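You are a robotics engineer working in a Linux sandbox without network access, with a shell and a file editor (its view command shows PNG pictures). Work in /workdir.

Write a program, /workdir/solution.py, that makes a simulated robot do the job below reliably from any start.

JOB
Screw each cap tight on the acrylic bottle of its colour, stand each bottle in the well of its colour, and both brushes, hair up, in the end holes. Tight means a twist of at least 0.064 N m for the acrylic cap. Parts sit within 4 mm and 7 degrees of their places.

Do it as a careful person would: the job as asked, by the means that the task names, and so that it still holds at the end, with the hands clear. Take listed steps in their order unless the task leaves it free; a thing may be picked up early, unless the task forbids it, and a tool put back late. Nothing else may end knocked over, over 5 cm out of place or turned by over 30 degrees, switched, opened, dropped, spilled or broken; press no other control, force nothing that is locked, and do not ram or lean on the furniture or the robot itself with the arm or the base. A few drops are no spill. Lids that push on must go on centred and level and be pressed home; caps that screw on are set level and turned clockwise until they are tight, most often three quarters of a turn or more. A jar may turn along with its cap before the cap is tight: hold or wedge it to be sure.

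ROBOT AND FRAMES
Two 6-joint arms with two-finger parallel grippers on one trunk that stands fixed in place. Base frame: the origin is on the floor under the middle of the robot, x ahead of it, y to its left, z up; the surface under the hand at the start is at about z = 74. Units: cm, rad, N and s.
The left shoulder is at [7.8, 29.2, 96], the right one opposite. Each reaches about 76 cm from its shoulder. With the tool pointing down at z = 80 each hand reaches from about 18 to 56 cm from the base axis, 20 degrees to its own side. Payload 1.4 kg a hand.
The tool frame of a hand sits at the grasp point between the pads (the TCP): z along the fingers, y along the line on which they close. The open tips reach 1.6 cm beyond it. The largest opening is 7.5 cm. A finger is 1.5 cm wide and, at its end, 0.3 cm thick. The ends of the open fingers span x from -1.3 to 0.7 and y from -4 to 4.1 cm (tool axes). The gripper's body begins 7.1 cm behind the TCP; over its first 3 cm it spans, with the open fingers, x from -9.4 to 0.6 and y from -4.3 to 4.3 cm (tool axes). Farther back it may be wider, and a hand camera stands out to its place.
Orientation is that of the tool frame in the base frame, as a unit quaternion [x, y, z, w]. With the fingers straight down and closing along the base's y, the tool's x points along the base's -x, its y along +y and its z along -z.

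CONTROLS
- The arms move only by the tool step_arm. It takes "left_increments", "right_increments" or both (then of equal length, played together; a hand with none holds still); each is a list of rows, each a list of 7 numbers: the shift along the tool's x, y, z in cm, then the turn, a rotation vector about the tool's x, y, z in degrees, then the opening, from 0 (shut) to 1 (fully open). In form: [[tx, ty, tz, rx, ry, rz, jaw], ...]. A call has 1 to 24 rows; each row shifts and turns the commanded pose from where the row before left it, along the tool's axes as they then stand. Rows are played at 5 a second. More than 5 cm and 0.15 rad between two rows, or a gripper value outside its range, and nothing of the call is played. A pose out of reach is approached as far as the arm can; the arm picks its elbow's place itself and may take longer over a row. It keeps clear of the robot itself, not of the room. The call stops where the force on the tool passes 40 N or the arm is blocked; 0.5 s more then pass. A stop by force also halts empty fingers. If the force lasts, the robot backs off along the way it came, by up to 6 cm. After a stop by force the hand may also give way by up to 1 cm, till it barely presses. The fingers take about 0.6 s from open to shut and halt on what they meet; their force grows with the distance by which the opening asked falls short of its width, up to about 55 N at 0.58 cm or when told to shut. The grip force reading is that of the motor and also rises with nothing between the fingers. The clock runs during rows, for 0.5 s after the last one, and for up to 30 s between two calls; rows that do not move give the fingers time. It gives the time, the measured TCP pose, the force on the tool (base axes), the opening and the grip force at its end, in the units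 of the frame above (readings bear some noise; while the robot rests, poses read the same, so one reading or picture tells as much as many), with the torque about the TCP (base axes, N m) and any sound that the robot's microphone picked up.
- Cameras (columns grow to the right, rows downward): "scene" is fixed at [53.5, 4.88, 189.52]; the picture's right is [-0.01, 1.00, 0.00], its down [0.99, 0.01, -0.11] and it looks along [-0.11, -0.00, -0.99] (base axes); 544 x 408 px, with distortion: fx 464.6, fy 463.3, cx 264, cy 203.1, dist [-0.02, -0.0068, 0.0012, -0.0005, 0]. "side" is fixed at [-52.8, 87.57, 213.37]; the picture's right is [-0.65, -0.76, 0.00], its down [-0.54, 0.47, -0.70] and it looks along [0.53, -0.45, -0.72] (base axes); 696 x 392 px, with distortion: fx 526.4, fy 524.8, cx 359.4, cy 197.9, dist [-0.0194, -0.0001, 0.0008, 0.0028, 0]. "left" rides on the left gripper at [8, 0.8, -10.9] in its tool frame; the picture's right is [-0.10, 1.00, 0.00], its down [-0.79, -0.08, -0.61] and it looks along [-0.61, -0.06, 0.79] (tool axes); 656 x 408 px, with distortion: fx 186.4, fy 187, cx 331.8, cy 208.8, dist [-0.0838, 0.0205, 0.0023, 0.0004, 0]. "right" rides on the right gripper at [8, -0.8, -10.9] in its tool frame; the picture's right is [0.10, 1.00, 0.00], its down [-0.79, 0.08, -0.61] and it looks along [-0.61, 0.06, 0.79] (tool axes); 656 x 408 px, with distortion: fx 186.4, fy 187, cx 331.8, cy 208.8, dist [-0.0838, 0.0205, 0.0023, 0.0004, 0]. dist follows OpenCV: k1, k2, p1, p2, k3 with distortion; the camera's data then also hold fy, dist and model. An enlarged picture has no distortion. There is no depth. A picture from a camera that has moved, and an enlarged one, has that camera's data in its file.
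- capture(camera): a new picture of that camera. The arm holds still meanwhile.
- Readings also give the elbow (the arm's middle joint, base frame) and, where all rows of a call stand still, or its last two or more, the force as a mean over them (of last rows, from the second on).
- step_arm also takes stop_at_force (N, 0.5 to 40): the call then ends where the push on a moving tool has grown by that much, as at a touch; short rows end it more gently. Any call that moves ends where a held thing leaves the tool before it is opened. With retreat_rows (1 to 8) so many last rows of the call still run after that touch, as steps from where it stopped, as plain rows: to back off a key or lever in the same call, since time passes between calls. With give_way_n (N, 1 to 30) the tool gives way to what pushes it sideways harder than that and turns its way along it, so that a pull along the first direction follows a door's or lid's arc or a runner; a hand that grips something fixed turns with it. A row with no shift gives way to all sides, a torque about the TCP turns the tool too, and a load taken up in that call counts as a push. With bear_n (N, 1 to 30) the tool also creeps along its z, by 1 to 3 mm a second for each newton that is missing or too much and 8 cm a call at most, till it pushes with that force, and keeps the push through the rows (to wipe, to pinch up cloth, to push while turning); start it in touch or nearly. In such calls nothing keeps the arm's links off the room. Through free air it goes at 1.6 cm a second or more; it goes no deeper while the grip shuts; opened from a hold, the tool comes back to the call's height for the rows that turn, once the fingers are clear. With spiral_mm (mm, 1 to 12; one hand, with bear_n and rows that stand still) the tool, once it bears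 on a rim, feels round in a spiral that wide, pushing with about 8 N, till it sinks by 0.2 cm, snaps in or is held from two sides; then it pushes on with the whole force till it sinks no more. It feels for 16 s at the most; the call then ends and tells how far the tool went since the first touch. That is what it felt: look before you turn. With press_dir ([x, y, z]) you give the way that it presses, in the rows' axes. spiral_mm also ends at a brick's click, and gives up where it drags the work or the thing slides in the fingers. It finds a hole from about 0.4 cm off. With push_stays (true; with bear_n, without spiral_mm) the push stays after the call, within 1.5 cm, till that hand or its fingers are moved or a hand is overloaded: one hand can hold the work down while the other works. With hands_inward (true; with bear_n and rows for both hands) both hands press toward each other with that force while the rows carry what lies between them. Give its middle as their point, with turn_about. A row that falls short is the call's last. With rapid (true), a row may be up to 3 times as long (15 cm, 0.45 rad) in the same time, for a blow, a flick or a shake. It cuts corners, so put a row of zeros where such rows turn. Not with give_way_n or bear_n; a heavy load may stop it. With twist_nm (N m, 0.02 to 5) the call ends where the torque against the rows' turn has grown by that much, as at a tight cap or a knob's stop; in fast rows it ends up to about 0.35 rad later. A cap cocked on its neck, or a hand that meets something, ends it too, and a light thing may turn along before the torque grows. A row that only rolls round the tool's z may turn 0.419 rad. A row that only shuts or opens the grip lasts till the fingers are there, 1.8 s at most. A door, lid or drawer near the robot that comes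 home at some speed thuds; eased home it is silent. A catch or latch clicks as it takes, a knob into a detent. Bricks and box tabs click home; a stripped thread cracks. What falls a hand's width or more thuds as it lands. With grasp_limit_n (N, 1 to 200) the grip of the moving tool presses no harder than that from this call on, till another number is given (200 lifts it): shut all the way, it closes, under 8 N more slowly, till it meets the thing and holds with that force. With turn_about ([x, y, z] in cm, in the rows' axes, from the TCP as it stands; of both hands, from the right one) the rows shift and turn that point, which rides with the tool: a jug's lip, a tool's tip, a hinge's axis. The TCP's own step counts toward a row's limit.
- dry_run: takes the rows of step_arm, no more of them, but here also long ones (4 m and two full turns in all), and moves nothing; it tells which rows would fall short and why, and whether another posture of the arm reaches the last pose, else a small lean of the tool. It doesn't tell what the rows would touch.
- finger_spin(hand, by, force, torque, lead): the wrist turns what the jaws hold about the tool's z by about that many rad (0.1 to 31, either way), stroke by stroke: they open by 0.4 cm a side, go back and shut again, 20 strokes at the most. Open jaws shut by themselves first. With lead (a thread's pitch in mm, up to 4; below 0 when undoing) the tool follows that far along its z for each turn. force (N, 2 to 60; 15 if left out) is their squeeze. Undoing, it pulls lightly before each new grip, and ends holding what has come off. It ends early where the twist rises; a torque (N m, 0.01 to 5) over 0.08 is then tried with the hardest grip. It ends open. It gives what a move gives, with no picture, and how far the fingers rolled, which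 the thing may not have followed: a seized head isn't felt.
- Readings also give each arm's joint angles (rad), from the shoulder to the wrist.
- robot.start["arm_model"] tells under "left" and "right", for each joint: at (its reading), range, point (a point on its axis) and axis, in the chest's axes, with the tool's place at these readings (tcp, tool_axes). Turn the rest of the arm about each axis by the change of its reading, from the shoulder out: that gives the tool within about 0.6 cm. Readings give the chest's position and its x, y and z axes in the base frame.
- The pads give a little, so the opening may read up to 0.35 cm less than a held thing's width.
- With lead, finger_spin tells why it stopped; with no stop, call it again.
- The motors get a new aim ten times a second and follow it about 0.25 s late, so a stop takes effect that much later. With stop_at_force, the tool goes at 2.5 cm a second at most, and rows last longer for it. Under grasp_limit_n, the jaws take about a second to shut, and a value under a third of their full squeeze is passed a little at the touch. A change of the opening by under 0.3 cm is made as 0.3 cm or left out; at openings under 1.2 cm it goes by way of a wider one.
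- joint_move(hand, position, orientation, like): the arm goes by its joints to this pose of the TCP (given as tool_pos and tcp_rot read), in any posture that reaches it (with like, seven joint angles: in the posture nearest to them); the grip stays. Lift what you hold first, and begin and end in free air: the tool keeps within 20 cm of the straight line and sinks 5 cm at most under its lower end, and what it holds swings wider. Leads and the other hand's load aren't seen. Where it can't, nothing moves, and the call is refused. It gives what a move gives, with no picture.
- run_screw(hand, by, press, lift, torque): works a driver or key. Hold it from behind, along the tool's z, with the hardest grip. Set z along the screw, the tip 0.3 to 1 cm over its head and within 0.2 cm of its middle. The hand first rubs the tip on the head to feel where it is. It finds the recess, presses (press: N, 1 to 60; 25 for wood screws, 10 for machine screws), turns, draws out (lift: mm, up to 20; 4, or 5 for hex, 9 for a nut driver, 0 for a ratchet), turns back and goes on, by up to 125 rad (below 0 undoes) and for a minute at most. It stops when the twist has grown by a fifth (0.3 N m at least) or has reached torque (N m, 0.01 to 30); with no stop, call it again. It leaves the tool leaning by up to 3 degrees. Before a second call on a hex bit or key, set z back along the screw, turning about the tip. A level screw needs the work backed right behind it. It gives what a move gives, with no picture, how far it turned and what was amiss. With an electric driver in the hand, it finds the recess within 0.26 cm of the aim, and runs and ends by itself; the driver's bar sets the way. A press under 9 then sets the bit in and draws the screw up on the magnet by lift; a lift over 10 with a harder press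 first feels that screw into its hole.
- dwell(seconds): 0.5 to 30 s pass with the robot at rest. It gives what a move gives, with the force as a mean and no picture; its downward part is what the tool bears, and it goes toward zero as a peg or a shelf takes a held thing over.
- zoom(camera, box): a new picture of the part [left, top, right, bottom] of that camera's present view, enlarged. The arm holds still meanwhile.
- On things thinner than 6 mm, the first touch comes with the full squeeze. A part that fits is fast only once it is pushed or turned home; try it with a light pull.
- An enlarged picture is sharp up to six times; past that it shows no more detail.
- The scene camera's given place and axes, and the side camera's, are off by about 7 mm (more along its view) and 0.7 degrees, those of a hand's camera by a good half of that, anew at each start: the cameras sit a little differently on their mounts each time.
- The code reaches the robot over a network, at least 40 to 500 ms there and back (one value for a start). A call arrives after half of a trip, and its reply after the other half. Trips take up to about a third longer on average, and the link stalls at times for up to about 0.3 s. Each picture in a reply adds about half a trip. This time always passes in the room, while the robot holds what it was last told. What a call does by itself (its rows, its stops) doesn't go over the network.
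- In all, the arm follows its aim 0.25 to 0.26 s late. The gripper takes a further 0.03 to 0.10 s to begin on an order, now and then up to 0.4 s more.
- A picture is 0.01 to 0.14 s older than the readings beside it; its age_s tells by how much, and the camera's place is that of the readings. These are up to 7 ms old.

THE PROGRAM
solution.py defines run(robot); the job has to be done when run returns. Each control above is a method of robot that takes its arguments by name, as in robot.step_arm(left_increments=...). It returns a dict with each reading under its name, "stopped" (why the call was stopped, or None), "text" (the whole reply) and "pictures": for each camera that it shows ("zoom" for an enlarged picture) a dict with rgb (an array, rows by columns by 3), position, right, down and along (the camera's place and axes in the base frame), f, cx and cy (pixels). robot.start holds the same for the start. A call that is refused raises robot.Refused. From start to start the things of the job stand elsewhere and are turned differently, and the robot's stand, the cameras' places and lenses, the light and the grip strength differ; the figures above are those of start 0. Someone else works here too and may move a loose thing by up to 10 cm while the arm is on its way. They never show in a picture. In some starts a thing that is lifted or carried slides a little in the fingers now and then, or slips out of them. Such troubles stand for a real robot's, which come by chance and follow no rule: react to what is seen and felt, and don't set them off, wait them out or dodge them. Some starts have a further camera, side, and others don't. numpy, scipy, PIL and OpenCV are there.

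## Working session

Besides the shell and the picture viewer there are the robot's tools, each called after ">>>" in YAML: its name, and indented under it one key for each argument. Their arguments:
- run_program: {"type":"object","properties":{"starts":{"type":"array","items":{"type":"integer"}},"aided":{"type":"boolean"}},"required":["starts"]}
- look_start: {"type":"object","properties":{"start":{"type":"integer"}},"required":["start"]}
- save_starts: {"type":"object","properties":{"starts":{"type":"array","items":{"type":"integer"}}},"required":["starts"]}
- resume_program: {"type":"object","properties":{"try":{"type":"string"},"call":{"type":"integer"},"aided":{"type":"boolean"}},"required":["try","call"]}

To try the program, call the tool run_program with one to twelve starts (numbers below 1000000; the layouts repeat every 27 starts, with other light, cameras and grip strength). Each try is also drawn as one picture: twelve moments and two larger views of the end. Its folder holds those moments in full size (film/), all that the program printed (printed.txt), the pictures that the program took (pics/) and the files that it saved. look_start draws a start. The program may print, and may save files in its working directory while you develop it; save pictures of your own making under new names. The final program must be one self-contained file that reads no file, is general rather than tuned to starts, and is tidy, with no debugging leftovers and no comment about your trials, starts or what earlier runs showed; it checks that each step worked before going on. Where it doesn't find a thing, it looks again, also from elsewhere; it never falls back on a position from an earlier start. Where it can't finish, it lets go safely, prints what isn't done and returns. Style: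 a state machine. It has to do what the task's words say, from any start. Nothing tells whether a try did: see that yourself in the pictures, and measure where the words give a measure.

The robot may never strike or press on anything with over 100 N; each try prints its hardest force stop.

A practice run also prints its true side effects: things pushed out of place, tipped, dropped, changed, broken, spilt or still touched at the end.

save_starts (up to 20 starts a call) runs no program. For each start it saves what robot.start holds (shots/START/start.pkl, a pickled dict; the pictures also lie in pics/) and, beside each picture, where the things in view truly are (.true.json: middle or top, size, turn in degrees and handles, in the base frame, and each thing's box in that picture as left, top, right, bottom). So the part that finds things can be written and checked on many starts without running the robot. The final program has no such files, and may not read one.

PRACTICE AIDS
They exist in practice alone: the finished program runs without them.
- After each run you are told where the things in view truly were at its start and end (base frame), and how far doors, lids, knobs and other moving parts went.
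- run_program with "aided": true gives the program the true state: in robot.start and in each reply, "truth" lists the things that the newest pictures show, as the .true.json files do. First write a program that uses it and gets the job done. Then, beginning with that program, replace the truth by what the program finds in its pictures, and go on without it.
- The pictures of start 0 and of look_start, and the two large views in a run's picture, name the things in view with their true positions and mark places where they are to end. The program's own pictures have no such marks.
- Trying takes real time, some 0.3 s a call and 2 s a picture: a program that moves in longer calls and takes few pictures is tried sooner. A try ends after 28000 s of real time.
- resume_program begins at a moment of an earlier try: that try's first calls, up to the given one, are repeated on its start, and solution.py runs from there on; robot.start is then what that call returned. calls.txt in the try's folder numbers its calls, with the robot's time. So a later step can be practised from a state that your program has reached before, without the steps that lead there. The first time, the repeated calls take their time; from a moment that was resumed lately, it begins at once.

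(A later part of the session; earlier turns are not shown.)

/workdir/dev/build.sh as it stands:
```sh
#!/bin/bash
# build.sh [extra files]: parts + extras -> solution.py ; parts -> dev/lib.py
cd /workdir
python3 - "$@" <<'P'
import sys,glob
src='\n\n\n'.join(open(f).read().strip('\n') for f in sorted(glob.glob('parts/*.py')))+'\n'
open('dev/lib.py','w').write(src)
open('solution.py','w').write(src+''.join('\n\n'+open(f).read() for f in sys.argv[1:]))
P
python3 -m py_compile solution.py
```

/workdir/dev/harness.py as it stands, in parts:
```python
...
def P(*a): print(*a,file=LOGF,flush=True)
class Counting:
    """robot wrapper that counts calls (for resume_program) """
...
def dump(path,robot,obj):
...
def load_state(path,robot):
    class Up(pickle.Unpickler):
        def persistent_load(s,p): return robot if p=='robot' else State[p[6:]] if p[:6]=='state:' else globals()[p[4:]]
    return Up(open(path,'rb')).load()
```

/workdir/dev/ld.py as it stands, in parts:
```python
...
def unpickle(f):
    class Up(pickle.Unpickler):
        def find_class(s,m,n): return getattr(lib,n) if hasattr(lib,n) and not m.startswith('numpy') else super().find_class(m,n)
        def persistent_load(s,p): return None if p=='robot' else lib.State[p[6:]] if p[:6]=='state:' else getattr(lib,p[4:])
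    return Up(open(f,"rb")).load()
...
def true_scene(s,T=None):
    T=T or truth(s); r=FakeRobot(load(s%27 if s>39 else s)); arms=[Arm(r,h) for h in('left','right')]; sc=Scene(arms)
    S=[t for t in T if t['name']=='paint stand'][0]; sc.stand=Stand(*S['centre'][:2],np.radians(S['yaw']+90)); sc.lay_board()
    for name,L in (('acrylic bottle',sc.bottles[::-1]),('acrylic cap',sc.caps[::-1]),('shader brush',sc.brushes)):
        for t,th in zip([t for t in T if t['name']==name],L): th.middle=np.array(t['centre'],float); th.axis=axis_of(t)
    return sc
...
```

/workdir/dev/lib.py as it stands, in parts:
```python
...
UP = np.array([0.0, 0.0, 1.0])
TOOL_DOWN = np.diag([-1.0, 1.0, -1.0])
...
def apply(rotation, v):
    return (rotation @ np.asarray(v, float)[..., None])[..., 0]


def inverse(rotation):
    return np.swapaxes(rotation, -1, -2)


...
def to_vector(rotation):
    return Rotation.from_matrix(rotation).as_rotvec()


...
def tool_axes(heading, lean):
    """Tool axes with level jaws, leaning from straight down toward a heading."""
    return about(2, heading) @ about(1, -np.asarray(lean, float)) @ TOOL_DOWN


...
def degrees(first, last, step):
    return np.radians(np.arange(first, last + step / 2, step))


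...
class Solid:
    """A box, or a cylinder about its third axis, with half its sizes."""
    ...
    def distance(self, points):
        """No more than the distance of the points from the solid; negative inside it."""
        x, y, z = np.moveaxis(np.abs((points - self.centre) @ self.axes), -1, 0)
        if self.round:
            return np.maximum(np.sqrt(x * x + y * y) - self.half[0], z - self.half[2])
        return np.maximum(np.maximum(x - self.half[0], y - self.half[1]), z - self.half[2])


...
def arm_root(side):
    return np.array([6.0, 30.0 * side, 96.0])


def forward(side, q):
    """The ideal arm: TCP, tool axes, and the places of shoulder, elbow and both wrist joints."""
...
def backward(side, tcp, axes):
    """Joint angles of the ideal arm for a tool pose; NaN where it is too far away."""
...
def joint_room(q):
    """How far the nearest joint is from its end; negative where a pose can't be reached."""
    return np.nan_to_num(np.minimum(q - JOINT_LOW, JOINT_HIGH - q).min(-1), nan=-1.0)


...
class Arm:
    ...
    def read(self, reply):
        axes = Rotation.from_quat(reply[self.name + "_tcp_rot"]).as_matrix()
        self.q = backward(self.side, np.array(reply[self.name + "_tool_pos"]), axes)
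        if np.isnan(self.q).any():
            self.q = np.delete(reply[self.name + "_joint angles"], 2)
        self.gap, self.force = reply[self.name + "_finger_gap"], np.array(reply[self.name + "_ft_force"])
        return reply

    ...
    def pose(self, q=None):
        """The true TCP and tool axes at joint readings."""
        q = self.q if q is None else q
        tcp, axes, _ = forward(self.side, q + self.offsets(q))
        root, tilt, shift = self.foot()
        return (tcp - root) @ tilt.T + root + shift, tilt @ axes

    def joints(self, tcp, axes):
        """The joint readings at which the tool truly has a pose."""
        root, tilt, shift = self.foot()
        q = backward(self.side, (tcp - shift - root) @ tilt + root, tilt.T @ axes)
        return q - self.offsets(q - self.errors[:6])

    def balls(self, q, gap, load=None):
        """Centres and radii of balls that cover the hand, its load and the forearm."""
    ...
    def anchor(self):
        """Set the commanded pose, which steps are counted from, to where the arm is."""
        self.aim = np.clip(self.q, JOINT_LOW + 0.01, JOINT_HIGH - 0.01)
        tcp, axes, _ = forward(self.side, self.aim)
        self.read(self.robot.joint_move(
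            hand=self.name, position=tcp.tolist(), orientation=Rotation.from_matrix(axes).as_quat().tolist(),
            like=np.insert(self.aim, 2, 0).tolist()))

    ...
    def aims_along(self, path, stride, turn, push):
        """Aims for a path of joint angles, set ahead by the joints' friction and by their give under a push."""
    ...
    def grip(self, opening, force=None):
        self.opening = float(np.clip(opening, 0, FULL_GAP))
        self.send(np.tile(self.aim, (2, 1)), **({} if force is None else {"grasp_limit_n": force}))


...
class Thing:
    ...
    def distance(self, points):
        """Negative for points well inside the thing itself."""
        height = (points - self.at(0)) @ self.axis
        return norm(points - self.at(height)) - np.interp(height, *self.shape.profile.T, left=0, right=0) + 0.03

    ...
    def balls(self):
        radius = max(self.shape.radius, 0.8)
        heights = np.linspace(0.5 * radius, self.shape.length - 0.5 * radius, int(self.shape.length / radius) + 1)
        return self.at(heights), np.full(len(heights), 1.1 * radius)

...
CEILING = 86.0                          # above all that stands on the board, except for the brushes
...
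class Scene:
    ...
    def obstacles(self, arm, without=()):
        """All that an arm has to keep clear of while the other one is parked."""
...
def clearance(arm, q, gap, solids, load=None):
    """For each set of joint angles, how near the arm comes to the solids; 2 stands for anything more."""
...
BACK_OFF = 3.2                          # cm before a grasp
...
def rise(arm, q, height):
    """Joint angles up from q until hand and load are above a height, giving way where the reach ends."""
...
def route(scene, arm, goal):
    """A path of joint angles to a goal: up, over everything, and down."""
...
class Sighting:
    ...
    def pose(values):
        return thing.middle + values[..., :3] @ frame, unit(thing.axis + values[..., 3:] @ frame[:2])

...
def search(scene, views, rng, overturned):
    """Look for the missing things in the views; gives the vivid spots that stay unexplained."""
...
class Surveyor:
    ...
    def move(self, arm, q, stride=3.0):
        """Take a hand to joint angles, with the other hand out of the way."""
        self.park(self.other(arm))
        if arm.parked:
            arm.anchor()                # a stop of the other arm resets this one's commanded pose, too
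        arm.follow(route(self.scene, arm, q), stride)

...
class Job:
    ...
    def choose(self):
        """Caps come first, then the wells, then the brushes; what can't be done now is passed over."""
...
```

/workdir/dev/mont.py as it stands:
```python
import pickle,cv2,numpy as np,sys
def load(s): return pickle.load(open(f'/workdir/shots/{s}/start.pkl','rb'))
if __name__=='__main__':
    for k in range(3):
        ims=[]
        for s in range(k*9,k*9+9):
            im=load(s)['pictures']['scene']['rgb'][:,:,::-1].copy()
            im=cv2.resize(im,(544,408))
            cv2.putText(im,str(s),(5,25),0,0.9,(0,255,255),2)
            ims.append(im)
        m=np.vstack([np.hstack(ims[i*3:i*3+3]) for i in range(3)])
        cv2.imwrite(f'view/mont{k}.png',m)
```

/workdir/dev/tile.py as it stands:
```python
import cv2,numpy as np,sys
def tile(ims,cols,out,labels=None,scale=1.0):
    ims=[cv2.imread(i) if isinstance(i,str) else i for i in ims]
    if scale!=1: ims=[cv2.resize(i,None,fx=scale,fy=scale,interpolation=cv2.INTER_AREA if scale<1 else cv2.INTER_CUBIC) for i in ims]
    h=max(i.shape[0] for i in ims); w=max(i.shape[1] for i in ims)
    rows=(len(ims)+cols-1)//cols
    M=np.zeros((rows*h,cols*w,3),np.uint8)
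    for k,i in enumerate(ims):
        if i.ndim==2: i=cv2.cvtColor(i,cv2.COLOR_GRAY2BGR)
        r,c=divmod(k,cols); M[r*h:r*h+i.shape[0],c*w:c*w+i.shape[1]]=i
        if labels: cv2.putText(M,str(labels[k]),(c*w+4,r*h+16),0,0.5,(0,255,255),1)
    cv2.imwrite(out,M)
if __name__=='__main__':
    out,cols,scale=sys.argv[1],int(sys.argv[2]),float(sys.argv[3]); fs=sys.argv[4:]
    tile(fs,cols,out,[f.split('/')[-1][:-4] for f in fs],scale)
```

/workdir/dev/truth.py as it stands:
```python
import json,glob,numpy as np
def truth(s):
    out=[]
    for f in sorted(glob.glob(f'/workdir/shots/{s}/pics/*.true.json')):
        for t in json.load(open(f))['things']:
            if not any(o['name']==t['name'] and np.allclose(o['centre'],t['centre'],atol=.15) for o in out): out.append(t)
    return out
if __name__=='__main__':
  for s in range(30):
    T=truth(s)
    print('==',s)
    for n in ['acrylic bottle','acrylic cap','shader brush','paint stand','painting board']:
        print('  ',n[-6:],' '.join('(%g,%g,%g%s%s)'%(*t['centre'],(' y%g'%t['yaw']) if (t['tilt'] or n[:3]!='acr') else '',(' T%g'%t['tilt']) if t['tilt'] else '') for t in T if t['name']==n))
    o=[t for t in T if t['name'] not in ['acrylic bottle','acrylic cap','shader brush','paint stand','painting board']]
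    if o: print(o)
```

```bash
cd /workdir; for s in 2 1 5 26 13 21; do echo == $s; grep -E "hangs|placed|!!!|^PICK|stopped" runs/024_start$s/log.txt | grep -v "stroke\|torque" | cut -c1-170; done
```

```text
== 2
PICK call 80 t 143 cpu 19 the cap of well 2 left cost 3.62 lean 5 held 5 from [ 32.55 -17.52  75.67] -> [32.68 27.41 82.97] ONTO
    hangs True ([33.6, 28.3, 80.6], 140.0, 0)
    placed the bottle of well 2 [32.66 27.5  74.74]  ([33.7, 27.5, 84.0], 82.0, 0) ([33.7, 27.5, 79.0], 140.0, 0)
PICK call 181 t 341 cpu 26 the bottle of well 4 left cost 1.46 lean 0 held 0 from [39.51 41.39 78.99] -> [40.99 27.05 74.6 ] 
    placed the bottle of well 4 [41.18 27.09 74.69]  ([42.0, 26.9, 79.0], -47.0, 0) None
PICK call 199 t 366 cpu 29 the cap of well 4 right cost 4.30 lean 0 held 0 from [ 39.43 -30.98  75.64] -> [39.53 -4.98 74.6 ] 
    placed the cap of well 4 [39.66 -4.92 74.63]  ([39.9, -5.1, 75.6], 162.0, 0) None
PICK call 219 t 398 cpu 30 the cap of well 4 left cost 1.88 lean 5 held -5 from [39.66 -4.92 75.69] -> [41.06 27.07 83.01] ONTO
    hangs True ([42.0, 27.5, 80.6], -47.0, 1)
    placed the bottle of well 4 [41.43 26.91 74.61]  ([42.2, 26.8, 84.0], 146.0, 0) ([42.2, 26.8, 79.0], -46.0, 0)
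PICK call 327 t 596 cpu 37 the bottle of well 2 left cost 3.04 lean 20 held -20 from [32.29 27.32 79.4 ] -> [47.49 -2.25 75.2 ] 
    placed the bottle of well 2 [47.54 -2.25 75.41] home ([48.0, -2.4, 79.6], 82.0, 0) None
PICK call 356 t 640 cpu 39 the bottle of well 4 left cost 1.54 lean 0 held 0 from [41.39 27.34 79.54] -> [47.3   8.55 75.2 ] 
    placed the bottle of well 4 [47.33  8.55 75.36] home ([47.9, 8.3, 79.6], -33.0, 0) None
PICK call 381 t 676 cpu 41 a brush left cost 5.45 lean 20 held -70 from [35.16  3.23 76.27] -> [47.13 18.45 75.2 ] 
    placed a brush [47.03 18.52 75.26] home ([48.0, 18.3, 84.9], -1.0, 0) None
PICK call 410 t 720 cpu 43 a brush left cost 5.42 lean 20 held -70 from [30.34  3.13 76.31] -> [ 47.66 -12.15  75.2 ] 
    placed a brush [ 47.29 -12.    75.33] home ([47.9, -12.2, 84.9], -15.0, 0) None
== 1
PICK call 79 t 156 cpu 19 the cap of well 2 right cost 1.86 lean 0 held 0 from [26.7   1.08 75.54] -> [ 34.51 -17.9   74.6 ] 
    placed the cap of well 2 [ 34.52 -18.08  74.63]  ([33.8, -19.1, 75.6], 126.0, 0) None
PICK call 99 t 201 cpu 22 the cap of well 2 left cost 4.31 lean 25 held -25 from [ 34.51 -18.08  75.69] -> [53.12 35.9  74.6 ] 
    placed the cap of well 2 [53.04 35.73 74.78]  ([52.0, 34.9, 75.6], -158.0, 0) None
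PICK call 123 t 247 cpu 23 the cap of well 2 left cost 1.49 lean 1 held 0 from [53.03 35.73 75.84] -> [36.45 38.75 82.97] ONTO
    hangs True ([35.0, 38.4, 80.2], 142.0, 0)
    placed the bottle of well 2 [36.43 38.87 74.69]  ([35.2, 37.6, 84.0], -142.0, 0) ([35.2, 37.6, 79.0], 142.0, 0)
PICK call 225 t 436 cpu 29 the cap of well 4 left cost 3.61 lean 35 held -35 from [60.74  2.04 75.49] -> [ 34.51 -17.9   74.6 ] 
  !!! Trouble('the cap of well 4 is not to be seen where it should be') 
PICK call 267 t 499 cpu 37 the cap of well 4 left cost 4.39 lean 35 held -35 from [60.72  2.05 75.48] -> [ 34.51 -17.9   74.6 ] 
  !!! Trouble("the left hand can't set down the cap as it holds it") 
    placed the cap of well 4 [53.62 32.94 76.12]  ([52.5, 32.7, 76.0], 2.0, 90) None
PICK call 326 t 595 cpu 46 the cap of well 4 left cost 9.00 lean 38 held -50 from [53.66 33.59 76.03] -> [ 34.58 -11.9   74.6 ] 
    placed the cap of well 4 [ 34.57 -11.94  74.84]  ([34.0, -13.0, 75.6], -94.0, 0) None
PICK call 350 t 642 cpu 47 the cap of well 4 left cost 2.30 lean 0 held 0 from [ 34.56 -11.93  75.9 ] -> [41.43 18.29 82.88] ONTO
    hangs True ([40.8, 18.0, 80.5], -66.0, 0)
    placed the bottle of well 4 [41.84 18.22 74.62]  ([40.7, 17.3, 84.0], 56.0, 0) ([40.7, 17.3, 79.0], -66.0, 0)
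PICK call 472 t 860 cpu 55 the bottle of well 2 left cost 3.03 lean 20 held -20 from [36.18 37.65 79.51] -> [48.7  -1.46 75.2 ] 
    placed the bottle of well 2 [48.59 -1.56 75.43] home ([47.9, -2.3, 79.6], 84.0, 0) None
PICK call 498 t 902 cpu 58 the bottle of well 4 left cost 1.57 lean 5 held -5 from [41.64 17.99 79.47] -> [48.82  9.34 75.2 ] 
    placed the bottle of well 4 [49.09  9.35 75.29] home ([47.9, 8.5, 79.6], -160.0, 0) None
PICK call 527 t 947 cpu 60 a brush left cost 5.48 lean 20 held -70 from [36.52  4.34 76.26] -> [48.93 19.24 75.2 ] 
    placed a brush [48.63 19.21 75.28] home ([47.8, 18.2, 84.9], 0.0, 2) None
PICK call 554 t 991 cpu 62 a brush left cost 5.51 lean 24 held -65 from [31.7   4.38 76.27] -> [ 48.59 -11.36  75.2 ] 
    placed a brush [ 48.3  -11.27  75.31] home ([48.0, -12.4, 85.0], -29.0, 1) None
== 5
PICK call 81 t 148 cpu 17 the bottle of well 2 left cost 1.45 lean 1 held 0 from [50.   31.8  79.05] -> [44.44 25.14 74.6 ] 
    placed the bottle of well 2 [44.58 25.07 74.74]  ([44.0, 24.9, 79.0], 145.0, 0) None
PICK call 100 t 186 cpu 21 the cap of well 2 right cost 4.25 lean 1 held 0 from [ 49.03 -35.34  75.74] -> [34.5   7.11 74.6 ] 
    placed the cap of well 2 [34.75  7.24 74.61]  ([34.0, 7.1, 75.6], -61.0, 0) None
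PICK call 122 t 223 cpu 22 the cap of well 2 left cost 1.70 lean 0 held 0 from [34.75  7.23 75.67] -> [44.51 25.09 83.07] ONTO
    hangs True ([44.0, 25.5, 80.3], 145.0, 0)
    placed the bottle of well 2 [44.36 25.09 74.62]  ([43.7, 24.8, 84.0], -31.0, 0) ([43.7, 24.8, 79.0], 145.0, 0)
PICK call 235 t 418 cpu 28 the cap of well 4 right cost 2.07 lean 10 held -10 from [ 50.34 -41.47  75.61] -> [30.07 10.24 82.95] ONTO
    hangs True ([29.1, 10.3, 80.4], -1.0, 1)
    placed the bottle of well 4 [30.15 10.1  74.65]  ([29.6, 9.7, 84.0], -110.0, 0) ([29.6, 9.7, 79.0], 0.0, 0)
PICK call 355 t 624 cpu 35 the bottle of well 2 left cost 3.62 lean 0 held 0 from [43.59 25.14 79.57] -> [34.5   7.11 74.6 ] 
    placed the bottle of well 2 [34.6   7.1  74.67]  ([33.9, 6.9, 79.0], 89.0, 0) None
PICK call 373 t 650 cpu 37 the bottle of well 2 right cost 1.56 lean 5 held -5 from [34.61  7.07 79.59] -> [ 48.56 -12.25  75.2 ] 
    placed the bottle of well 2 [ 48.81 -12.12  75.31] home ([48.1, -12.3, 79.6], 104.0, 0) None
PICK call 403 t 697 cpu 40 the bottle of well 4 right cost 2.12 lean 15 held -15 from [29.79 10.74 79.53] -> [48.53 -1.45 75.2 ] 
    placed the bottle of well 4 [48.51 -1.46 75.34] home ([47.9, -1.7, 79.6], -47.0, 0) None
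PICK call 433 t 739 cpu 42 a brush left cost 9.13 lean 18 held -80 from [36.32 -6.64 76.33] -> [48.49  8.45 75.2 ] 
  !!! Trouble('the stand is not to be seen where it should be') 
    placed a brush [36.3   2.98 76.36]  ([35.7, -6.6, 76.3], -1.0, 90) None
PICK call 503 t 843 cpu 50 a brush left cost 8.52 lean 33 held -75 from [36.31 -6.59 76.39] -> [48.49  8.45 75.2 ] 
    placed a brush [48.19  8.57 75.26] home ([48.0, 8.3, 84.9], 0.0, 0) None
PICK call 535 t 891 cpu 52 a brush left cost 6.98 lean 18 held -80 from [31.5  -6.66 76.33] -> [ 48.59 -22.15  75.2 ] 
  !!! Trouble('the stand is not to be seen where it should be') 
    placed a brush [31.46  2.99 76.49]  ([30.9, -6.7, 76.3], -2.0, 90) None
PICK call 602 t 989 cpu 60 a brush left cost 7.17 lean 21 held -75 from [31.47 -6.59 76.4 ] -> [ 48.59 -22.15  75.2 ] 
  !!! Trouble('a brush is not to be seen where it should be') 
  !!! Trouble('no free way for the left arm') 
== 26
PICK call 90 t 175 cpu 20 the bottle of well 2 left cost 1.72 lean 15 held -15 from [52.05 22.9  79.05] -> [ 26.11 -15.2   74.6 ] 
    placed the bottle of well 2 [ 25.9  -15.22  74.76]  ([26.8, -16.8, 79.0], -14.0, 0) None
PICK call 108 t 214 cpu 22 the cap of well 2 right cost 1.77 lean 0 held 0 from [ 24.27 -22.83  75.65] -> [ 25.88 -15.16  83.09] ONTO
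    hangs True ([26.4, -16.1, 80.4], -13.0, 1)
    placed the bottle of well 2 [ 26.07 -14.84  74.59]  ([26.8, -16.8, 84.0], -172.0, 0) ([26.8, -16.8, 79.0], -13.0, 0)
PICK call 208 t 397 cpu 29 the bottle of well 4 right cost 1.77 lean 25 held -25 from [49.89  6.72 78.98] -> [ 30.1  -30.82  74.6 ] 
    placed the bottle of well 4 [ 29.99 -30.62  74.58]  ([31.0, -32.4, 79.0], 15.0, 0) None
PICK call 229 t 432 cpu 32 the cap of well 4 right cost 4.07 lean 15 held 15 from [ 18.36 -13.45  75.62] -> [ 30.02 -30.63  82.91] ONTO
  !!! Refused('it found no way there; nothing moved') Traceback (most recent call last):
    stopped = self.send(part)
  !!! Refused('it found no way there; nothing moved') Traceback (most recent call last):
  !!! Refused('it found no way there; nothing moved') Traceback (most recent call last):
  !!! Refused('it found no way there; nothing moved') Traceback (most recent call last):
  !!! Refused('it found no way there; nothing moved') Traceback (most recent call last):
  !!! Refused('it found no way there; nothing moved') Traceback (most recent call last):
  !!! Refused('it found no way there; nothing moved') Traceback (most recent call last):
  !!! Refused('it found no way there; nothing moved') Traceback (most recent call last):
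  !!! Refused('it found no way there; nothing moved') Traceback (most recent call last):
  !!! Refused('it found no way there; nothing moved') Traceback (most recent call last):
  !!! Refused('it found no way there; nothing moved') Traceback (most recent call last):
  !!! Refused('it found no way there; nothing moved') Traceback (most recent call last):
  !!! Refused('it found no way there; nothing moved') Traceback (most recent call last):
  !!! Refused('it found no way there; nothing moved') Traceback (most recent call last):
== 13
PICK call 82 t 158 cpu 18 the bottle of well 2 left cost 1.40 lean 0 held 0 from [44.56 37.97 78.94] -> [47.69 28.54 74.6 ] 
    placed the bottle of well 2 [47.87 28.71 74.67]  ([46.9, 28.0, 79.0], -91.0, 0) None
PICK call 103 t 199 cpu 21 the cap of well 2 right cost 5.28 lean 20 held -20 from [ 39.81 -18.61  75.61] -> [45.49  8.56 74.6 ] 
    placed the cap of well 2 [45.51  8.5  74.78]  ([45.0, 7.8, 75.6], 80.0, 0) None
PICK call 124 t 238 cpu 23 the cap of well 2 left cost 1.82 lean 10 held -10 from [45.5   8.49 75.84] -> [47.79 28.64 83.  ] ONTO
    hangs True ([46.7, 28.7, 80.3], -91.0, 2)
    placed the bottle of well 2 [47.61 28.55 74.69]  ([46.6, 28.1, 84.0], 126.0, 0) ([46.6, 28.1, 79.0], -91.0, 0)
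PICK call 280 t 484 cpu 32 the bottle of well 4 right cost 1.58 lean 20 held -20 from [33.1  15.37 79.01] -> [ 51.16 -25.5   74.6 ] 
    placed the bottle of well 4 [ 51.08 -25.43  74.66]  ([50.8, -26.1, 79.0], 15.0, 0) None
PICK call 307 t 531 cpu 34 the cap of well 4 right cost 4.88 lean 30 held -30 from [ 63.43 -19.92  75.69] -> [ 41.22 -19.4   74.6 ] 
    placed the cap of well 4 [ 41.04 -19.33  74.51]  ([40.8, -20.0, 75.6], 22.0, 0) None
PICK call 326 t 562 cpu 36 the cap of well 4 right cost 1.92 lean 4 held -5 from [ 41.05 -19.33  75.57] -> [ 51.06 -25.43  82.99] ONTO
    hangs True ([50.6, -25.2, 80.3], 16.0, 0)
    placed the bottle of well 4 [ 51.04 -25.35  74.71]  ([50.6, -26.0, 84.0], 8.0, 0) ([50.5, -26.0, 79.0], 16.0, 0)
PICK call 438 t 763 cpu 43 the bottle of well 2 left cost 4.54 lean 40 held -40 from [46.97 29.7  79.57] -> [ 39.22 -19.38  74.6 ] 
    placed the bottle of well 2 [ 39.43 -19.69  74.74]  ([38.9, -19.8, 79.0], -150.0, 0) None
PICK call 460 t 801 cpu 44 the bottle of well 2 right cost 2.31 lean 5 held 5 from [ 39.41 -19.63  79.66] -> [53.34 -6.92 75.2 ] 
    placed the bottle of well 2 [53.25 -6.81 75.39] home ([52.9, -7.5, 79.6], -29.0, 0) None
PICK call 490 t 851 cpu 48 the bottle of well 4 right cost 6.04 lean 30 held -30 from [ 50.61 -25.01  79.67] -> [53.44  3.88 75.2 ] 
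    placed the bottle of well 4 [53.39  4.01 75.36] home ([52.9, 3.3, 79.6], 50.0, 0) None
PICK call 518 t 897 cpu 50 a brush left cost 8.22 lean 18 held -80 from [41.18 -1.11 76.25] -> [53.54 13.78 75.2 ] 
  !!! Trouble('the stand is not to be seen where it should be') 
    placed a brush [41.39  8.48 76.3 ]  ([40.7, -1.5, 76.3], -1.0, 90) None
PICK call 586 t 1007 cpu 58 a brush left cost 8.42 lean 21 held -75 from [41.11 -0.9  76.31] -> [53.54 13.78 75.2 ] 
    placed a brush [53.52 13.5  75.2 ] home ([53.0, 13.2, 84.9], 1.0, 0) None
PICK call 616 t 1057 cpu 59 a brush left cost 6.70 lean 18 held -80 from [36.3  -1.1  76.25] -> [ 53.24 -16.82  75.2 ] 
  !!! Trouble('the stand is not to be seen where it should be') 
    placed a brush [36.43  8.47 76.28]  ([35.9, -1.6, 76.3], -1.0, 90) None
PICK call 685 t 1157 cpu 68 a brush left cost 7.85 lean 21 held -75 from [36.25 -0.93 76.19] -> [ 53.24 -16.82  75.2 ] 
    placed a brush [ 52.82 -16.92  75.28] home ([53.0, -17.3, 84.9], -28.0, 0) None
== 21
PICK call 82 t 152 cpu 17 the cap of well 2 left cost 1.88 lean 0 held 0 from [ 19.13 -14.64  75.65] -> [47.28 27.19 82.94] ONTO
    hangs True ([49.3, 30.3, 80.2], 16.0, 1)
    placed the bottle of well 2 [47.54 27.22 74.74]  ([49.9, 30.0, 84.0], 101.0, 0) ([49.9, 30.0, 79.0], 17.0, 0)
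PICK call 208 t 378 cpu 25 the bottle of well 4 right cost 1.52 lean 20 held -20 from [47.41 -2.5  78.93] -> [ 38.4  -34.77  74.6 ] 
    placed the bottle of well 4 [ 38.21 -34.82  74.64]  ([40.7, -31.9, 79.0], -25.0, 0) None
PICK call 231 t 419 cpu 26 the cap of well 4 right cost 1.69 lean 0 held 0 from [ 32.3  -43.7   75.64] -> [ 38.19 -34.83  82.97] ONTO
    hangs True ([40.6, -31.3, 80.5], -25.0, 1)
    placed the bottle of well 4 [ 38.4  -34.79  74.64]  ([40.7, -31.9, 84.0], 13.0, 0) ([40.7, -31.9, 79.0], -25.0, 0)
PICK call 334 t 606 cpu 33 the bottle of well 2 left cost 3.04 lean 20 held -20 from [46.64 26.89 79.6 ] -> [ 40.35 -10.17  75.2 ] 
    placed the bottle of well 2 [ 40.39 -10.17  75.41] home ([42.9, -7.4, 79.6], -60.0, 0) None
PICK call 358 t 646 cpu 35 the bottle of well 4 right cost 1.61 lean 0 held 0 from [ 37.39 -34.58  79.57] -> [40.33  0.63 75.2 ] 
    placed the bottle of well 4 [40.15  0.78 75.31] home ([42.8, 3.4, 79.6], -101.0, 0) None
PICK call 384 t 689 cpu 37 a brush left cost 6.19 lean 15 held -75 from [28.11 -4.54 76.27] -> [40.31 10.53 75.2 ] 
    placed a brush [40.33 10.48 75.21] home ([42.9, 13.2, 84.9], -45.0, 0) None
PICK call 416 t 743 cpu 39 a brush left cost 5.76 lean 19 held -70 from [23.28 -4.55 76.29] -> [ 40.37 -20.07  75.2 ] 
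    placed a brush [ 39.93 -20.23  75.29] home ([42.9, -17.4, 84.9], 0.0, 0) None
```

```bash
cd /workdir; awk '/^PICK call 229/{f=1} f{print; n++} n>50{exit}' runs/024_start26/log.txt | cut -c1-400 | grep -v "^ *[~^]*$"; python3 dev/t_sends.py 024_start26 228 236; cat dev/t_sends.py | head -20
```

```text
PICK call 229 t 432 cpu 32 the cap of well 4 right cost 4.07 lean 15 held 15 from [ 18.36 -13.45  75.62] -> [ 30.02 -30.63  82.91] ONTO
   [call 233 {'right hand out of reach, approached as far as the arm can': "row 3 (row 3: the arm would meet the robot's body; short by 1.1 cm and 0.0 rad)"}]
  !!! Refused('it found no way there; nothing moved') Traceback (most recent call last):
  File "solution.py", line 2205, in g
    try: return f(job)
  File "solution.py", line 2033, in pick
    self.worker.pick(self.transfer)
  File "solution.py", line 1771, in pick
    self.approach(arm, tcp, axes, thing, transfer.width)
  File "solution.py", line 1758, in approach
    self.move(arm, q, 2.0)
  File "solution.py", line 1575, in move
    arm.follow(route(self.scene, arm, q), stride)
  File "solution.py", line 686, in follow
    stopped = self.send(part)
  File "solution.py", line 2152, in g
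    r=f(*a,**k)
  File "solution.py", line 657, in send
    self.anchor()
  File "solution.py", line 637, in anchor
    self.read(self.robot.joint_move(
        hand=self.name, position=tcp.tolist(), orientation=Rotation.from_matrix(axes).as_quat().tolist(),
        like=np.insert(self.aim, 2, 0).tolist()))
  File "solution.py", line 2101, in g
    s.last=f(**kw); s.n+=1; s.t=s.last.get('t',s.t)
    return self._answer()
Refused: it found no way there; nothing moved
RECOVER call 233 t 441 cpu 32 
  !!! Refused('it found no way there; nothing moved') Traceback (most recent call last):
  File "solution.py", line 2205, in g
    try: return f(job)
  File "solution.py", line 2050, in recover
    self.free_hands(self.unloadings < 4)
  File "solution.py", line 2057, in free_hands
228 432 -1 follow/glide/let_go          6 q [-0.01 -0.16  2.65  0.24  1.79  0.49] aim-q [-3 -2 -8 16 -7  4] d [-0.04  0.06  0.13] F [ 1.5 -1.3 -4.2] 
230 439 -1 follow/move/come_over        20 q [ 0.96  0.23  2.05  1.07  1.61 -0.08] aim-q [  1  -2   6   8  -6 -11] d [-0.26 -0.25  0.03] F [-0.7 -0.6  0.9] 
232 440 -1 grip/approach/pick           2 q [ 0.96  0.23  2.05  1.07  1.61 -0.08] aim-q [  1  -1   5   9  -6 -11] d [-0.25 -0.24  0.03] F [-1.  -0.8  0.8] 
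import sys; sys.path.insert(0,'/workdir/dev')
from ld import *
S=unpickle('runs/%s/sends.pkl'%sys.argv[1]); a,b=int(sys.argv[2]),int(sys.argv[3])
for s in S:
    if a<=s['n']<=b:
        A=s['aims'][-1]; p=forward(s['side'],np.array([A,s['q']]))[0]
        print(s['n'],'%.0f'%s['t'],s['side'],'/'.join(s['where'][:3])[:28].ljust(28),len(s['aims']),'q',s['q'],'aim-q',np.round((A-s['q'])*1000).astype(int),'d',p[0]-p[1],'F',s['force'],(s['stopped'] or '')[:20])
```

View /workdir/runs/024_start26/film.png

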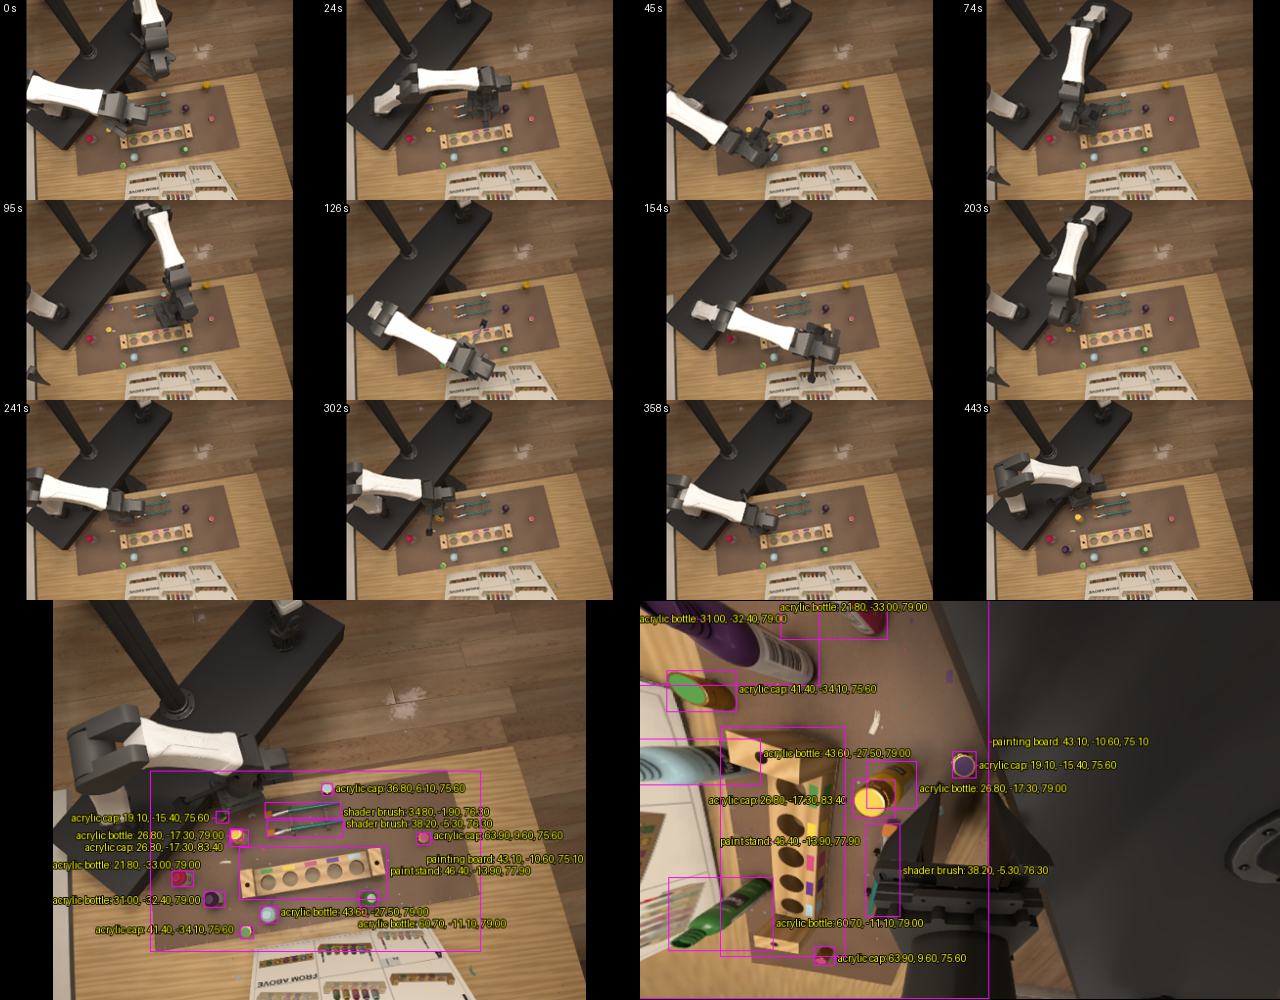

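```bash
cd /workdir; cat > dev/exp12.py <<'E'
def run(robot):
    R=Counting(robot,229); job=load_state('/workdir/runs/024_start26/ck_229.pkl',R)
    w=job.worker; sc=job.scene; arm=w.arms[1]; rng=np.random.default_rng(1)
    w.move(arm,backward(-1,np.array([28,-15,100.]),TOOL_DOWN)); arm.anchor()
    # probe the keep-out zone
    out=[]
    bar=sc.obstacles(arm)[-4:-1]
    while len(out)<260:
        axes=tool_axes(rng.uniform(-2.5,2.5),rng.uniform(-.5,.8)); tcp=np.array([rng.uniform(14,32),rng.uniform(-45,10),rng.uniform(76,88)])
        q=backward(-1,tcp,axes); top=backward(-1,tcp+14*UP,axes)
        if joint_room(q)<.08 or joint_room(top)<.08: continue
        c=float(clearance(arm,q,4.4,[Solid(s.centre,s.axes,s.half+3,s.round) for s in bar]))+3
        if not -1<c<4.9: continue
        t,a,_=forward(-1,np.array([arm.aim,top,q])); back=inverse(a[:-1])
        rows=np.column_stack([apply(back,np.diff(t,axis=0)),np.degrees(to_vector(back@a[1:])),np.full(2,.6)])
        r=robot.dry_run(right_increments=rows.tolist()); out.append((q,c,r['text']))
        if len(out)<6: P(c,r['text'])
    pickle.dump(out,open('probe.pkl','wb'))
    # what happens after a row falls short
    job.choose(); t=job.transfer; tcp,axes=arm.pose(t.pick); q=arm.joints(tcp-BACK_OFF*axes[:,2],axes)
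    w.move(arm,rise(arm,q,CEILING)[-1]); arm.grip(4.4)
    aims=arm.aims_along(route(sc,arm,q),2.0,.11,0); t,a,_=forward(-1,np.vstack([arm.aim,aims])); back=inverse(a[:-1]); P('aims',t)
    rows=np.column_stack([apply(back,np.diff(t,axis=0)),np.degrees(to_vector(back@a[1:])),np.full(len(aims),.6)])
    r=robot.step_arm(right_increments=rows.tolist()); P(r['text'])
    r=robot.step_arm(right_increments=[[0,0,0,0,0,0,.6]]*3); P(r['right_tool_pos'],[k for k in r if 'reach' in k])
    for i in range(5):
        r=robot.step_arm(right_increments=[list(a[-1].T@UP)+[0,0,0,.6]]*2+[[0,0,0,0,0,0,.6]]*2); P(r['right_tool_pos'],[(k,r[k]) for k in r if 'reach' in k])
    arm.read(r); arm.anchor(); P('anchored')
E
dev/build.sh dev/harness.py dev/exp12.py
```

```text
(no output)
```

>>> resume_program:
  try: "024_start26"
  call: 229
  aided: true

```text
start 26: the program ran to its end; ended at 487 s after 272 calls; force stops 0; side effects: none; picture: runs/025_start26/film.png
truly, at the start (base frame, cm): acrylic bottle middle [43.6, -27.5, 79.0], turned -93.0 degrees; acrylic bottle middle [50.3, 5.3, 79.0], turned 89.0 degrees; acrylic bottle middle [21.8, -33.0, 79.0], turned -98.0 degrees; acrylic bottle middle [52.2, 21.5, 79.0], turned 31.0 degrees; acrylic bottle middle [60.7, -11.0, 79.0], turned -40.0 degrees; shader brush middle [34.8, -1.9, 76.3], turned -46.0 degrees; shader brush middle [38.2, -5.3, 76.3], turned -46.0 degrees; acrylic cap middle [36.8, 6.1, 75.6], turned -114.0 degrees; acrylic cap middle [19.2, -15.3, 75.6], turned 154.0 degrees; acrylic cap middle [63.9, 9.6, 75.6], turned 166.0 degrees; acrylic cap middle [25.2, -24.6, 75.6], turned 113.0 degrees; acrylic cap middle [41.4, -34.1, 75.6], turned 92.0 degrees; paint stand middle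 [46.4, -13.9, 77.9], turned -135.0 degrees; painting board middle [43.1, -10.6, 75.1], turned -135.0 degrees; paint stand leaflet middle [67.1, -28.5, 87.3], turned -136.0 degrees
truly, at the end (base frame, cm): acrylic bottle middle [43.6, -27.5, 79.0], turned -93.0 degrees; acrylic bottle middle [31.0, -32.4, 79.0], turned 15.0 degrees; acrylic bottle middle [21.8, -33.0, 79.0], turned -98.0 degrees; acrylic bottle middle [26.8, -17.3, 79.0], turned -21.0 degrees; acrylic bottle middle [60.7, -11.1, 79.0], turned -40.0 degrees; shader brush middle [34.8, -1.9, 76.3], turned -46.0 degrees; shader brush middle [38.2, -5.3, 76.3], turned -46.0 degrees; acrylic cap middle [36.8, 6.1, 75.6], turned -114.0 degrees; acrylic cap middle [19.1, -15.4, 75.6], turned 154.0 degrees; acrylic cap middle [63.9, 9.6, 75.6], turned 166.0 degrees; acrylic cap middle [26.8, -17.3, 83.4], turned -177.0 degrees; acrylic cap middle [41.4, -34.1, 75.6], turned 92.0 degrees; painting board middle [43.1, -10.6, 75.1], turned -135.0 degrees; paint stand middle [46.4, -13.9, 77.9], turned -135.0 degrees
```

```bash
cd /workdir; cut -c1-900 runs/025_start26/log.txt
```

```text
0.33102905606054644 right hand would fall short: row 2 (row 2: the arm would meet the robot's body; short by 4.1 cm and 0.0 rad; no clear posture reaches the last pose from here; it does with the tool turned by [0.07, 0.244, 0.052] rad about the base axes)
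3.296814258058433 every row is in reach
3.1303279147968763 every row is in reach
4.694106270785799 every row is in reach
2.8208551065656264 every row is in reach
aims [[ 19.32 -13.21  87.56]
 [ 19.   -13.01  85.7 ]
 [ 18.97 -13.01  83.7 ]
 [ 18.94 -13.    81.7 ]
 [ 18.91 -12.99  79.71]]
t: 477.5
left_tool_pos: [27.86, 53.47, 108.12]
left_tcp_rot: [0.326, 0.816, 0.064, 0.474]
left_ft_force: [-0.7, -1.2, -0.2]
left_moment: [0.0, -0.01, 0.0]
left_finger_gap: 4.26
left_gripper_force: 0.1
left_joint angles: [-1.187, -0.079, 0.0, 1.679, 1.33, 0.588, -1.833]
left_elbow: [5.99, 29.88, 122.3]
right_tool_pos: [19.1, -13.15, 84.91]
right_tcp_rot: [-0.495, 0.862, -0.065, -0.086]
right_ft_force: [-0.2, -0.6, 2.0]
right_moment: [-0.09, 0.02, 0.04]
right_finger_gap: 4.54
right_gripper_force: 0.1
right_joint angles: [0.96, 0.29, 0.0, 2.101, 0.962, 1.614, -0.079]
right_elbow: [11.51, -22.21, 121.3]
right hand out of reach, approached as far as the arm can: row 2 (row 2: the arm would meet the robot's body; short by 1.0 cm and 0.0 rad)
right joints allow a turn about the tool's z of: [2.094, 0.0]
chest position: [0.01, 0.01, 96.0]
chest axes: [[1.0, 0.0, 0.0], [0.0, 1.0, 0.0], [0.0, 0.0, 1.0]]
[19.13, -13.08, 84.82] []
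[19.14, -12.97, 86.55] []
[19.21, -12.98, 88.52] []
[19.18, -13.05, 90.59] []
[19.13, -13.01, 92.67] []
[19.2, -13.0, 94.6] []
anchored
```

```bash
cd /workdir; cat > /tmp/probe.py <<'E'
import sys,re; sys.path.insert(0,'/workdir/dev')
from ld import *
out=pickle.load(open('runs/025_start26/probe.pkl','rb'))
sc=true_scene(26); arm=sc.arms[1]; arm.errors=np.zeros(19)
bar=Solid(np.array([3.5,0,81]),np.eye(3),np.array([11.9,44,3.4]))
posts=[Solid(arm_root(-1)-12*UP,np.eye(3),np.array([5.5,5.5,17]),True)]
rows=[]
for q,c,t in out:
    cs,rs=arm.balls(q,4.5); d=bar.distance(cs)-rs; i=d.argmin(); d2=(posts[0].distance(cs)-rs); m=re.search(r'short by ([\d.]+) cm',t)
    tcp,ax=arm.pose(q)
    rows.append((min(d[i],d2.min()),d[i],d2.min(),float(m[1]) if m else 0,'body' in t,'row 1' in t,((cs[i]-tcp)@ax).round(1),cs[i].round(1)))
rows.sort(key=lambda r:r[0])
for lo in np.arange(-1,5,.5):
    s=[r for r in rows if lo<=r[0]<lo+.5]; print(lo,len(s),sum(r[4] for r in s))
for r in rows:
    if r[4] and r[0]>1.0: print('%.2f %.2f %.2f'%r[:3],*r[3:])
print()
for r in rows:
    if not r[4] and r[0]<1.5: print('%.2f %.2f %.2f'%r[:3],*r[3:])
E
python3 /tmp/probe.py
```

```text
-1.0 24 22
-0.5 22 16
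0.0 21 15
0.5 23 6
1.0 23 2
1.5 29 1
2.0 25 0
2.5 18 0
3.0 25 0
3.5 16 0
4.0 18 0
4.5 8 0
1.00 1.00 10.42 1.2 True False [-5.7  3.6 -5.9] [17.1  6.5 86.8]
1.16 1.16 7.40 0.4 True False [0.4 2.5 0.8] [16.8  6.4 85.2]
1.53 1.53 8.87 0.3 True False [ 0.5 -2.4  1.5] [15.7  0.5 86.1]

-0.97 -0.97 4.67 0 False False [  8.7  -0.  -11.8] [ 17.3 -18.4  86. ]
-0.80 -0.80 7.21 0 False False [  8.7  -0.  -11.8] [ 17.5 -11.6  83.5]
-0.47 -0.47 5.37 0 False False [  8.7   0.  -11.8] [ 17.8 -41.5  86.4]
-0.35 -0.35 11.03 0 False False [  8.7   0.  -11.8] [14.9  8.8 87. ]
-0.31 -0.31 9.99 0 False False [  8.7   0.  -11.8] [13.4  6.5 87. ]
-0.27 2.79 -0.27 0 False False [  8.7   0.  -11.8] [ 14.  -28.4  90.1]
-0.22 -0.22 10.38 0 False False [  8.7  -0.  -11.8] [18.1  2.3 84.3]
-0.02 -0.02 9.67 0 False False [  8.7   0.  -11.8] [ 9.9  0.1 87.3]
0.09 0.09 10.62 0 False False [  8.7  -0.  -11.8] [ 9.8  4.8 87.4]
0.17 1.50 0.17 0 False False [-0.5 -3.4 -4.5] [ 18.  -45.8  87. ]
0.33 0.33 3.33 0 False False [  8.7  -0.  -11.8] [ 17.2 -15.2  87.6]
0.35 0.35 1.34 0 False False [  8.7   0.  -11.8] [ 14.1 -24.6  87.7]
0.37 0.37 4.27 0 False False [  8.7   0.  -11.8] [ 18.7 -34.9  84.8]
0.49 6.45 0.49 0 False False [-0.5 -1.1 -7.3] [ 23.5 -34.4  92.6]
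0.56 2.20 0.56 0 False False [  8.7   0.  -11.8] [ 20.5 -35.1  83.1]
0.58 0.58 3.62 0 False False [  8.7  -0.  -11.8] [ 18.9 -22.2  84. ]
0.59 0.59 4.70 0 False False [ 0.3 -2.6 -0.1] [ 15.7 -44.6  76.7]
0.63 0.63 4.35 0 False False [  8.7  -0.  -11.8] [ 12.7 -47.5  83.4]
0.65 0.65 3.43 0 False False [  8.7   0.  -11.8] [ 18.9 -25.7  85.6]
0.68 0.68 5.82 0 False False [  8.7   0.  -11.8] [ 19.  -12.3  85. ]
0.73 0.73 2.85 0 False False [  8.7  -0.  -11.8] [ 17.1 -28.   88. ]
0.74 0.74 3.89 0 False False [  8.7  -0.  -11.8] [ 13.2 -44.5  88. ]
0.77 0.77 5.36 0 False False [0.  2.4 1.5] [ 16.3 -44.   85.3]
0.78 0.78 4.50 0 False False [-3.2 -3.  -2.6] [ 16.9 -44.3  85.9]
0.81 0.81 5.86 0 False False [-8.3 -3.3 -7.3] [ 18.  -45.1  80.1]
0.89 0.89 1.74 0 False False [  8.7   0.  -11.8] [ 19.2 -28.8  80.8]
0.90 0.90 4.47 0 False False [-0.1 -3.  -2.6] [ 16.8 -37.8  86.1]
0.97 0.97 10.65 0 False False [  8.7   0.  -11.8] [19.3  4.7 87.3]
0.98 5.50 0.98 0 False False [-0.5  3.4 -4.5] [ 22.1 -19.8  90.3]
0.99 0.99 3.83 0 False False [-0.5 -3.3 -7.3] [ 18.2 -21.5  85.5]
0.99 0.99 4.26 0 False False [-0.1 -3.  -2.6] [ 16.8 -38.5  86.1]
1.01 1.01 9.75 0 False False [  8.7   0.  -11.8] [18.9 -0.5 88.3]
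1.04 1.04 7.15 0 False False [  8.7  -0.  -11.8] [ 16.7 -17.   88.3]
1.05 1.05 5.73 0 False False [  8.7   0.  -11.8] [ 15.9 -41.2  88.3]
1.05 1.05 4.22 0 False False [  8.7   0.  -11.8] [ 19.4 -34.8  85.2]
1.08 1.08 10.32 0 False False [  8.7   0.  -11.8] [10.5 -2.1 88.4]
1.08 1.08 3.45 0 False False [-8.3 -3.3 -7.3] [ 18.3 -40.7  83.6]
1.10 2.47 1.10 0 False False [  8.7  -0.  -11.8] [ 20.8 -24.6  84.3]
1.15 6.68 1.15 0 False False [-0.5 -3.3 -7.3] [ 23.2 -29.8  92.9]
1.17 1.17 2.88 0 False False [-0.5 -3.3 -7.3] [ 18.4 -19.5  87.3]
1.29 1.29 5.74 0 False False [-8.2 -3.7 -5.9] [ 16.6 -40.5  87.1]
1.30 1.30 3.98 0 False False [-8.3 -3.3 -7.3] [ 18.5 -32.3  87. ]
1.35 1.71 1.35 0 False False [  8.7   0.  -11.8] [ 12.3 -39.6  89. ]
1.38 1.38 6.54 0 False False [-4.4  3.4 -4.5] [ 17.5 -13.4  86.9]
1.41 1.41 9.07 0 False False [-0.5 -2.4  1.5] [13.7 -6.4 86. ]
1.43 1.43 4.37 0 False False [  8.7   0.  -11.8] [ 13.7 -14.1  88.7]
1.43 1.43 2.60 0 False False [  8.7   0.  -11.8] [ 16.8 -27.8  88.7]
1.45 1.45 1.78 0 False False [-0.5 -3.3 -7.3] [ 18.6 -31.1  85.4]
1.45 1.45 5.06 0 False False [  8.7   0.  -11.8] [ 19.4 -29.   88.7]
1.48 1.48 9.26 0 False False [  8.7  -0.  -11.8] [14.6 -1.9 88.8]
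1.49 1.49 6.81 0 False False [ 0.5 -2.4  1.5] [ 16.9 -45.6  79.6]
1.49 1.49 2.74 0 False False [0.5 2.4 1.5] [17.  -6.8 85.6]
```

```bash
cd /workdir; cat dev/ld.py | head -40; cat > /tmp/p2.py <<'E'
import sys,re; sys.path.insert(0,'/workdir/dev')
from ld import *
job=unpickle('runs/024_start26/ck_229.pkl'); sc=job.scene; arm=sc.arms[1]
q=np.array([0.96,0.29,2.101,0.962,1.614,-0.079])
print(arm.errors.round(3))
for s in sc.obstacles(arm)[-4:-1]: print(s.centre,clearance(arm,q,4.5,[s]))
print(arm.pose(q)[0]-forward(-1,q)[0])
arm.errors=np.zeros(19); bar=Solid(np.array([3.5,0,81]),np.eye(3),np.array([11.9,44,3.4]))
cs,rs=arm.balls(q,4.5); d=bar.distance(cs)-rs; i=d.argmin(); tcp,ax=arm.pose(q); print(d[i],(cs[i]-tcp)@ax,cs[i])
E
python3 /tmp/p2.py
```

```text
import os; os.environ["OPENBLAS_NUM_THREADS"]="1"
import sys,pickle; sys.path.insert(0,'/workdir/dev')
import lib,__main__
from lib import *
lib._S1,lib._S2=SCREWING[1:3]
from tile import tile
np.set_printoptions(precision=2,suppress=True,linewidth=200)
def unpickle(f):
    class Up(pickle.Unpickler):
        def find_class(s,m,n): return getattr(lib,n) if hasattr(lib,n) and not m.startswith('numpy') else super().find_class(m,n)
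        def persistent_load(s,p): return None if p=='robot' else lib.State[p[6:]] if p[:6]=='state:' else getattr(lib,p[4:])
    return Up(open(f,"rb")).load()
import json,glob
def pic(f):
    j=json.load(open(f[:-4]+'.json')); j['rgb']=cv2.imread(f)[:,:,::-1].copy(); return j
from mont import load
from truth import truth
class FakeRobot:
    def __init__(s,st): s.start=st
def axis_of(t):
    y,k=np.radians(t['yaw']),np.radians(t['tilt']); return about(2,y)@about(0,k)@UP
def true_scene(s,T=None):
    T=T or truth(s); r=FakeRobot(load(s%27 if s>39 else s)); arms=[Arm(r,h) for h in('left','right')]; sc=Scene(arms)
    S=[t for t in T if t['name']=='paint stand'][0]; sc.stand=Stand(*S['centre'][:2],np.radians(S['yaw']+90)); sc.lay_board()
    for name,L in (('acrylic bottle',sc.bottles[::-1]),('acrylic cap',sc.caps[::-1]),('shader brush',sc.brushes)):
        for t,th in zip([t for t in T if t['name']==name],L): th.middle=np.array(t['centre'],float); th.axis=axis_of(t)
    return sc
def draw(v,pts,col=(0,255,0),im=None,use=None):
    im=v.rgb[:,:,::-1].copy() if im is None else im
    px=v.project(pts)
    for p in (px if use is None else px[use]): cv2.circle(im,tuple(np.clip(p,-1e4,1e4).round().astype(int)),1,col,-1)
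    return im
def survey(s):
    """recorded survey of start s, and the true things in its frame"""
    D=unpickle(f'/workdir/dev/survey{s}.pkl'); st=D['stand']
    for v in D['over']+D['sweep']+D['cal'][0]+D['cal'][1]:
        if v.hidden is not None: v.hidden=v.hidden.astype(np.float32)
    sc=true_scene(s); R=st.axes@sc.stand.axes.T
    for c in sc.caps:
        if c.tilt()>0.05:
[-0.02  0.01 -0.    0.06 -0.03 -0.03  0.3   1.74 -0.56  0.   -0.02 -0.    0.   -0.    0.44 -0.2  -0.81  0.    0.  ]
[ 2.87  0.95 80.85] 1.3980959634124304
[  5.37 -29.05  83.85] 2.0
[ 5.37 30.95 83.85] 2.0
[-0.23  0.68 -0.  ]
0.9895000356251984 [ 0.32  2.58 -0.1 ] [ 16.72 -12.1   85.03]
```

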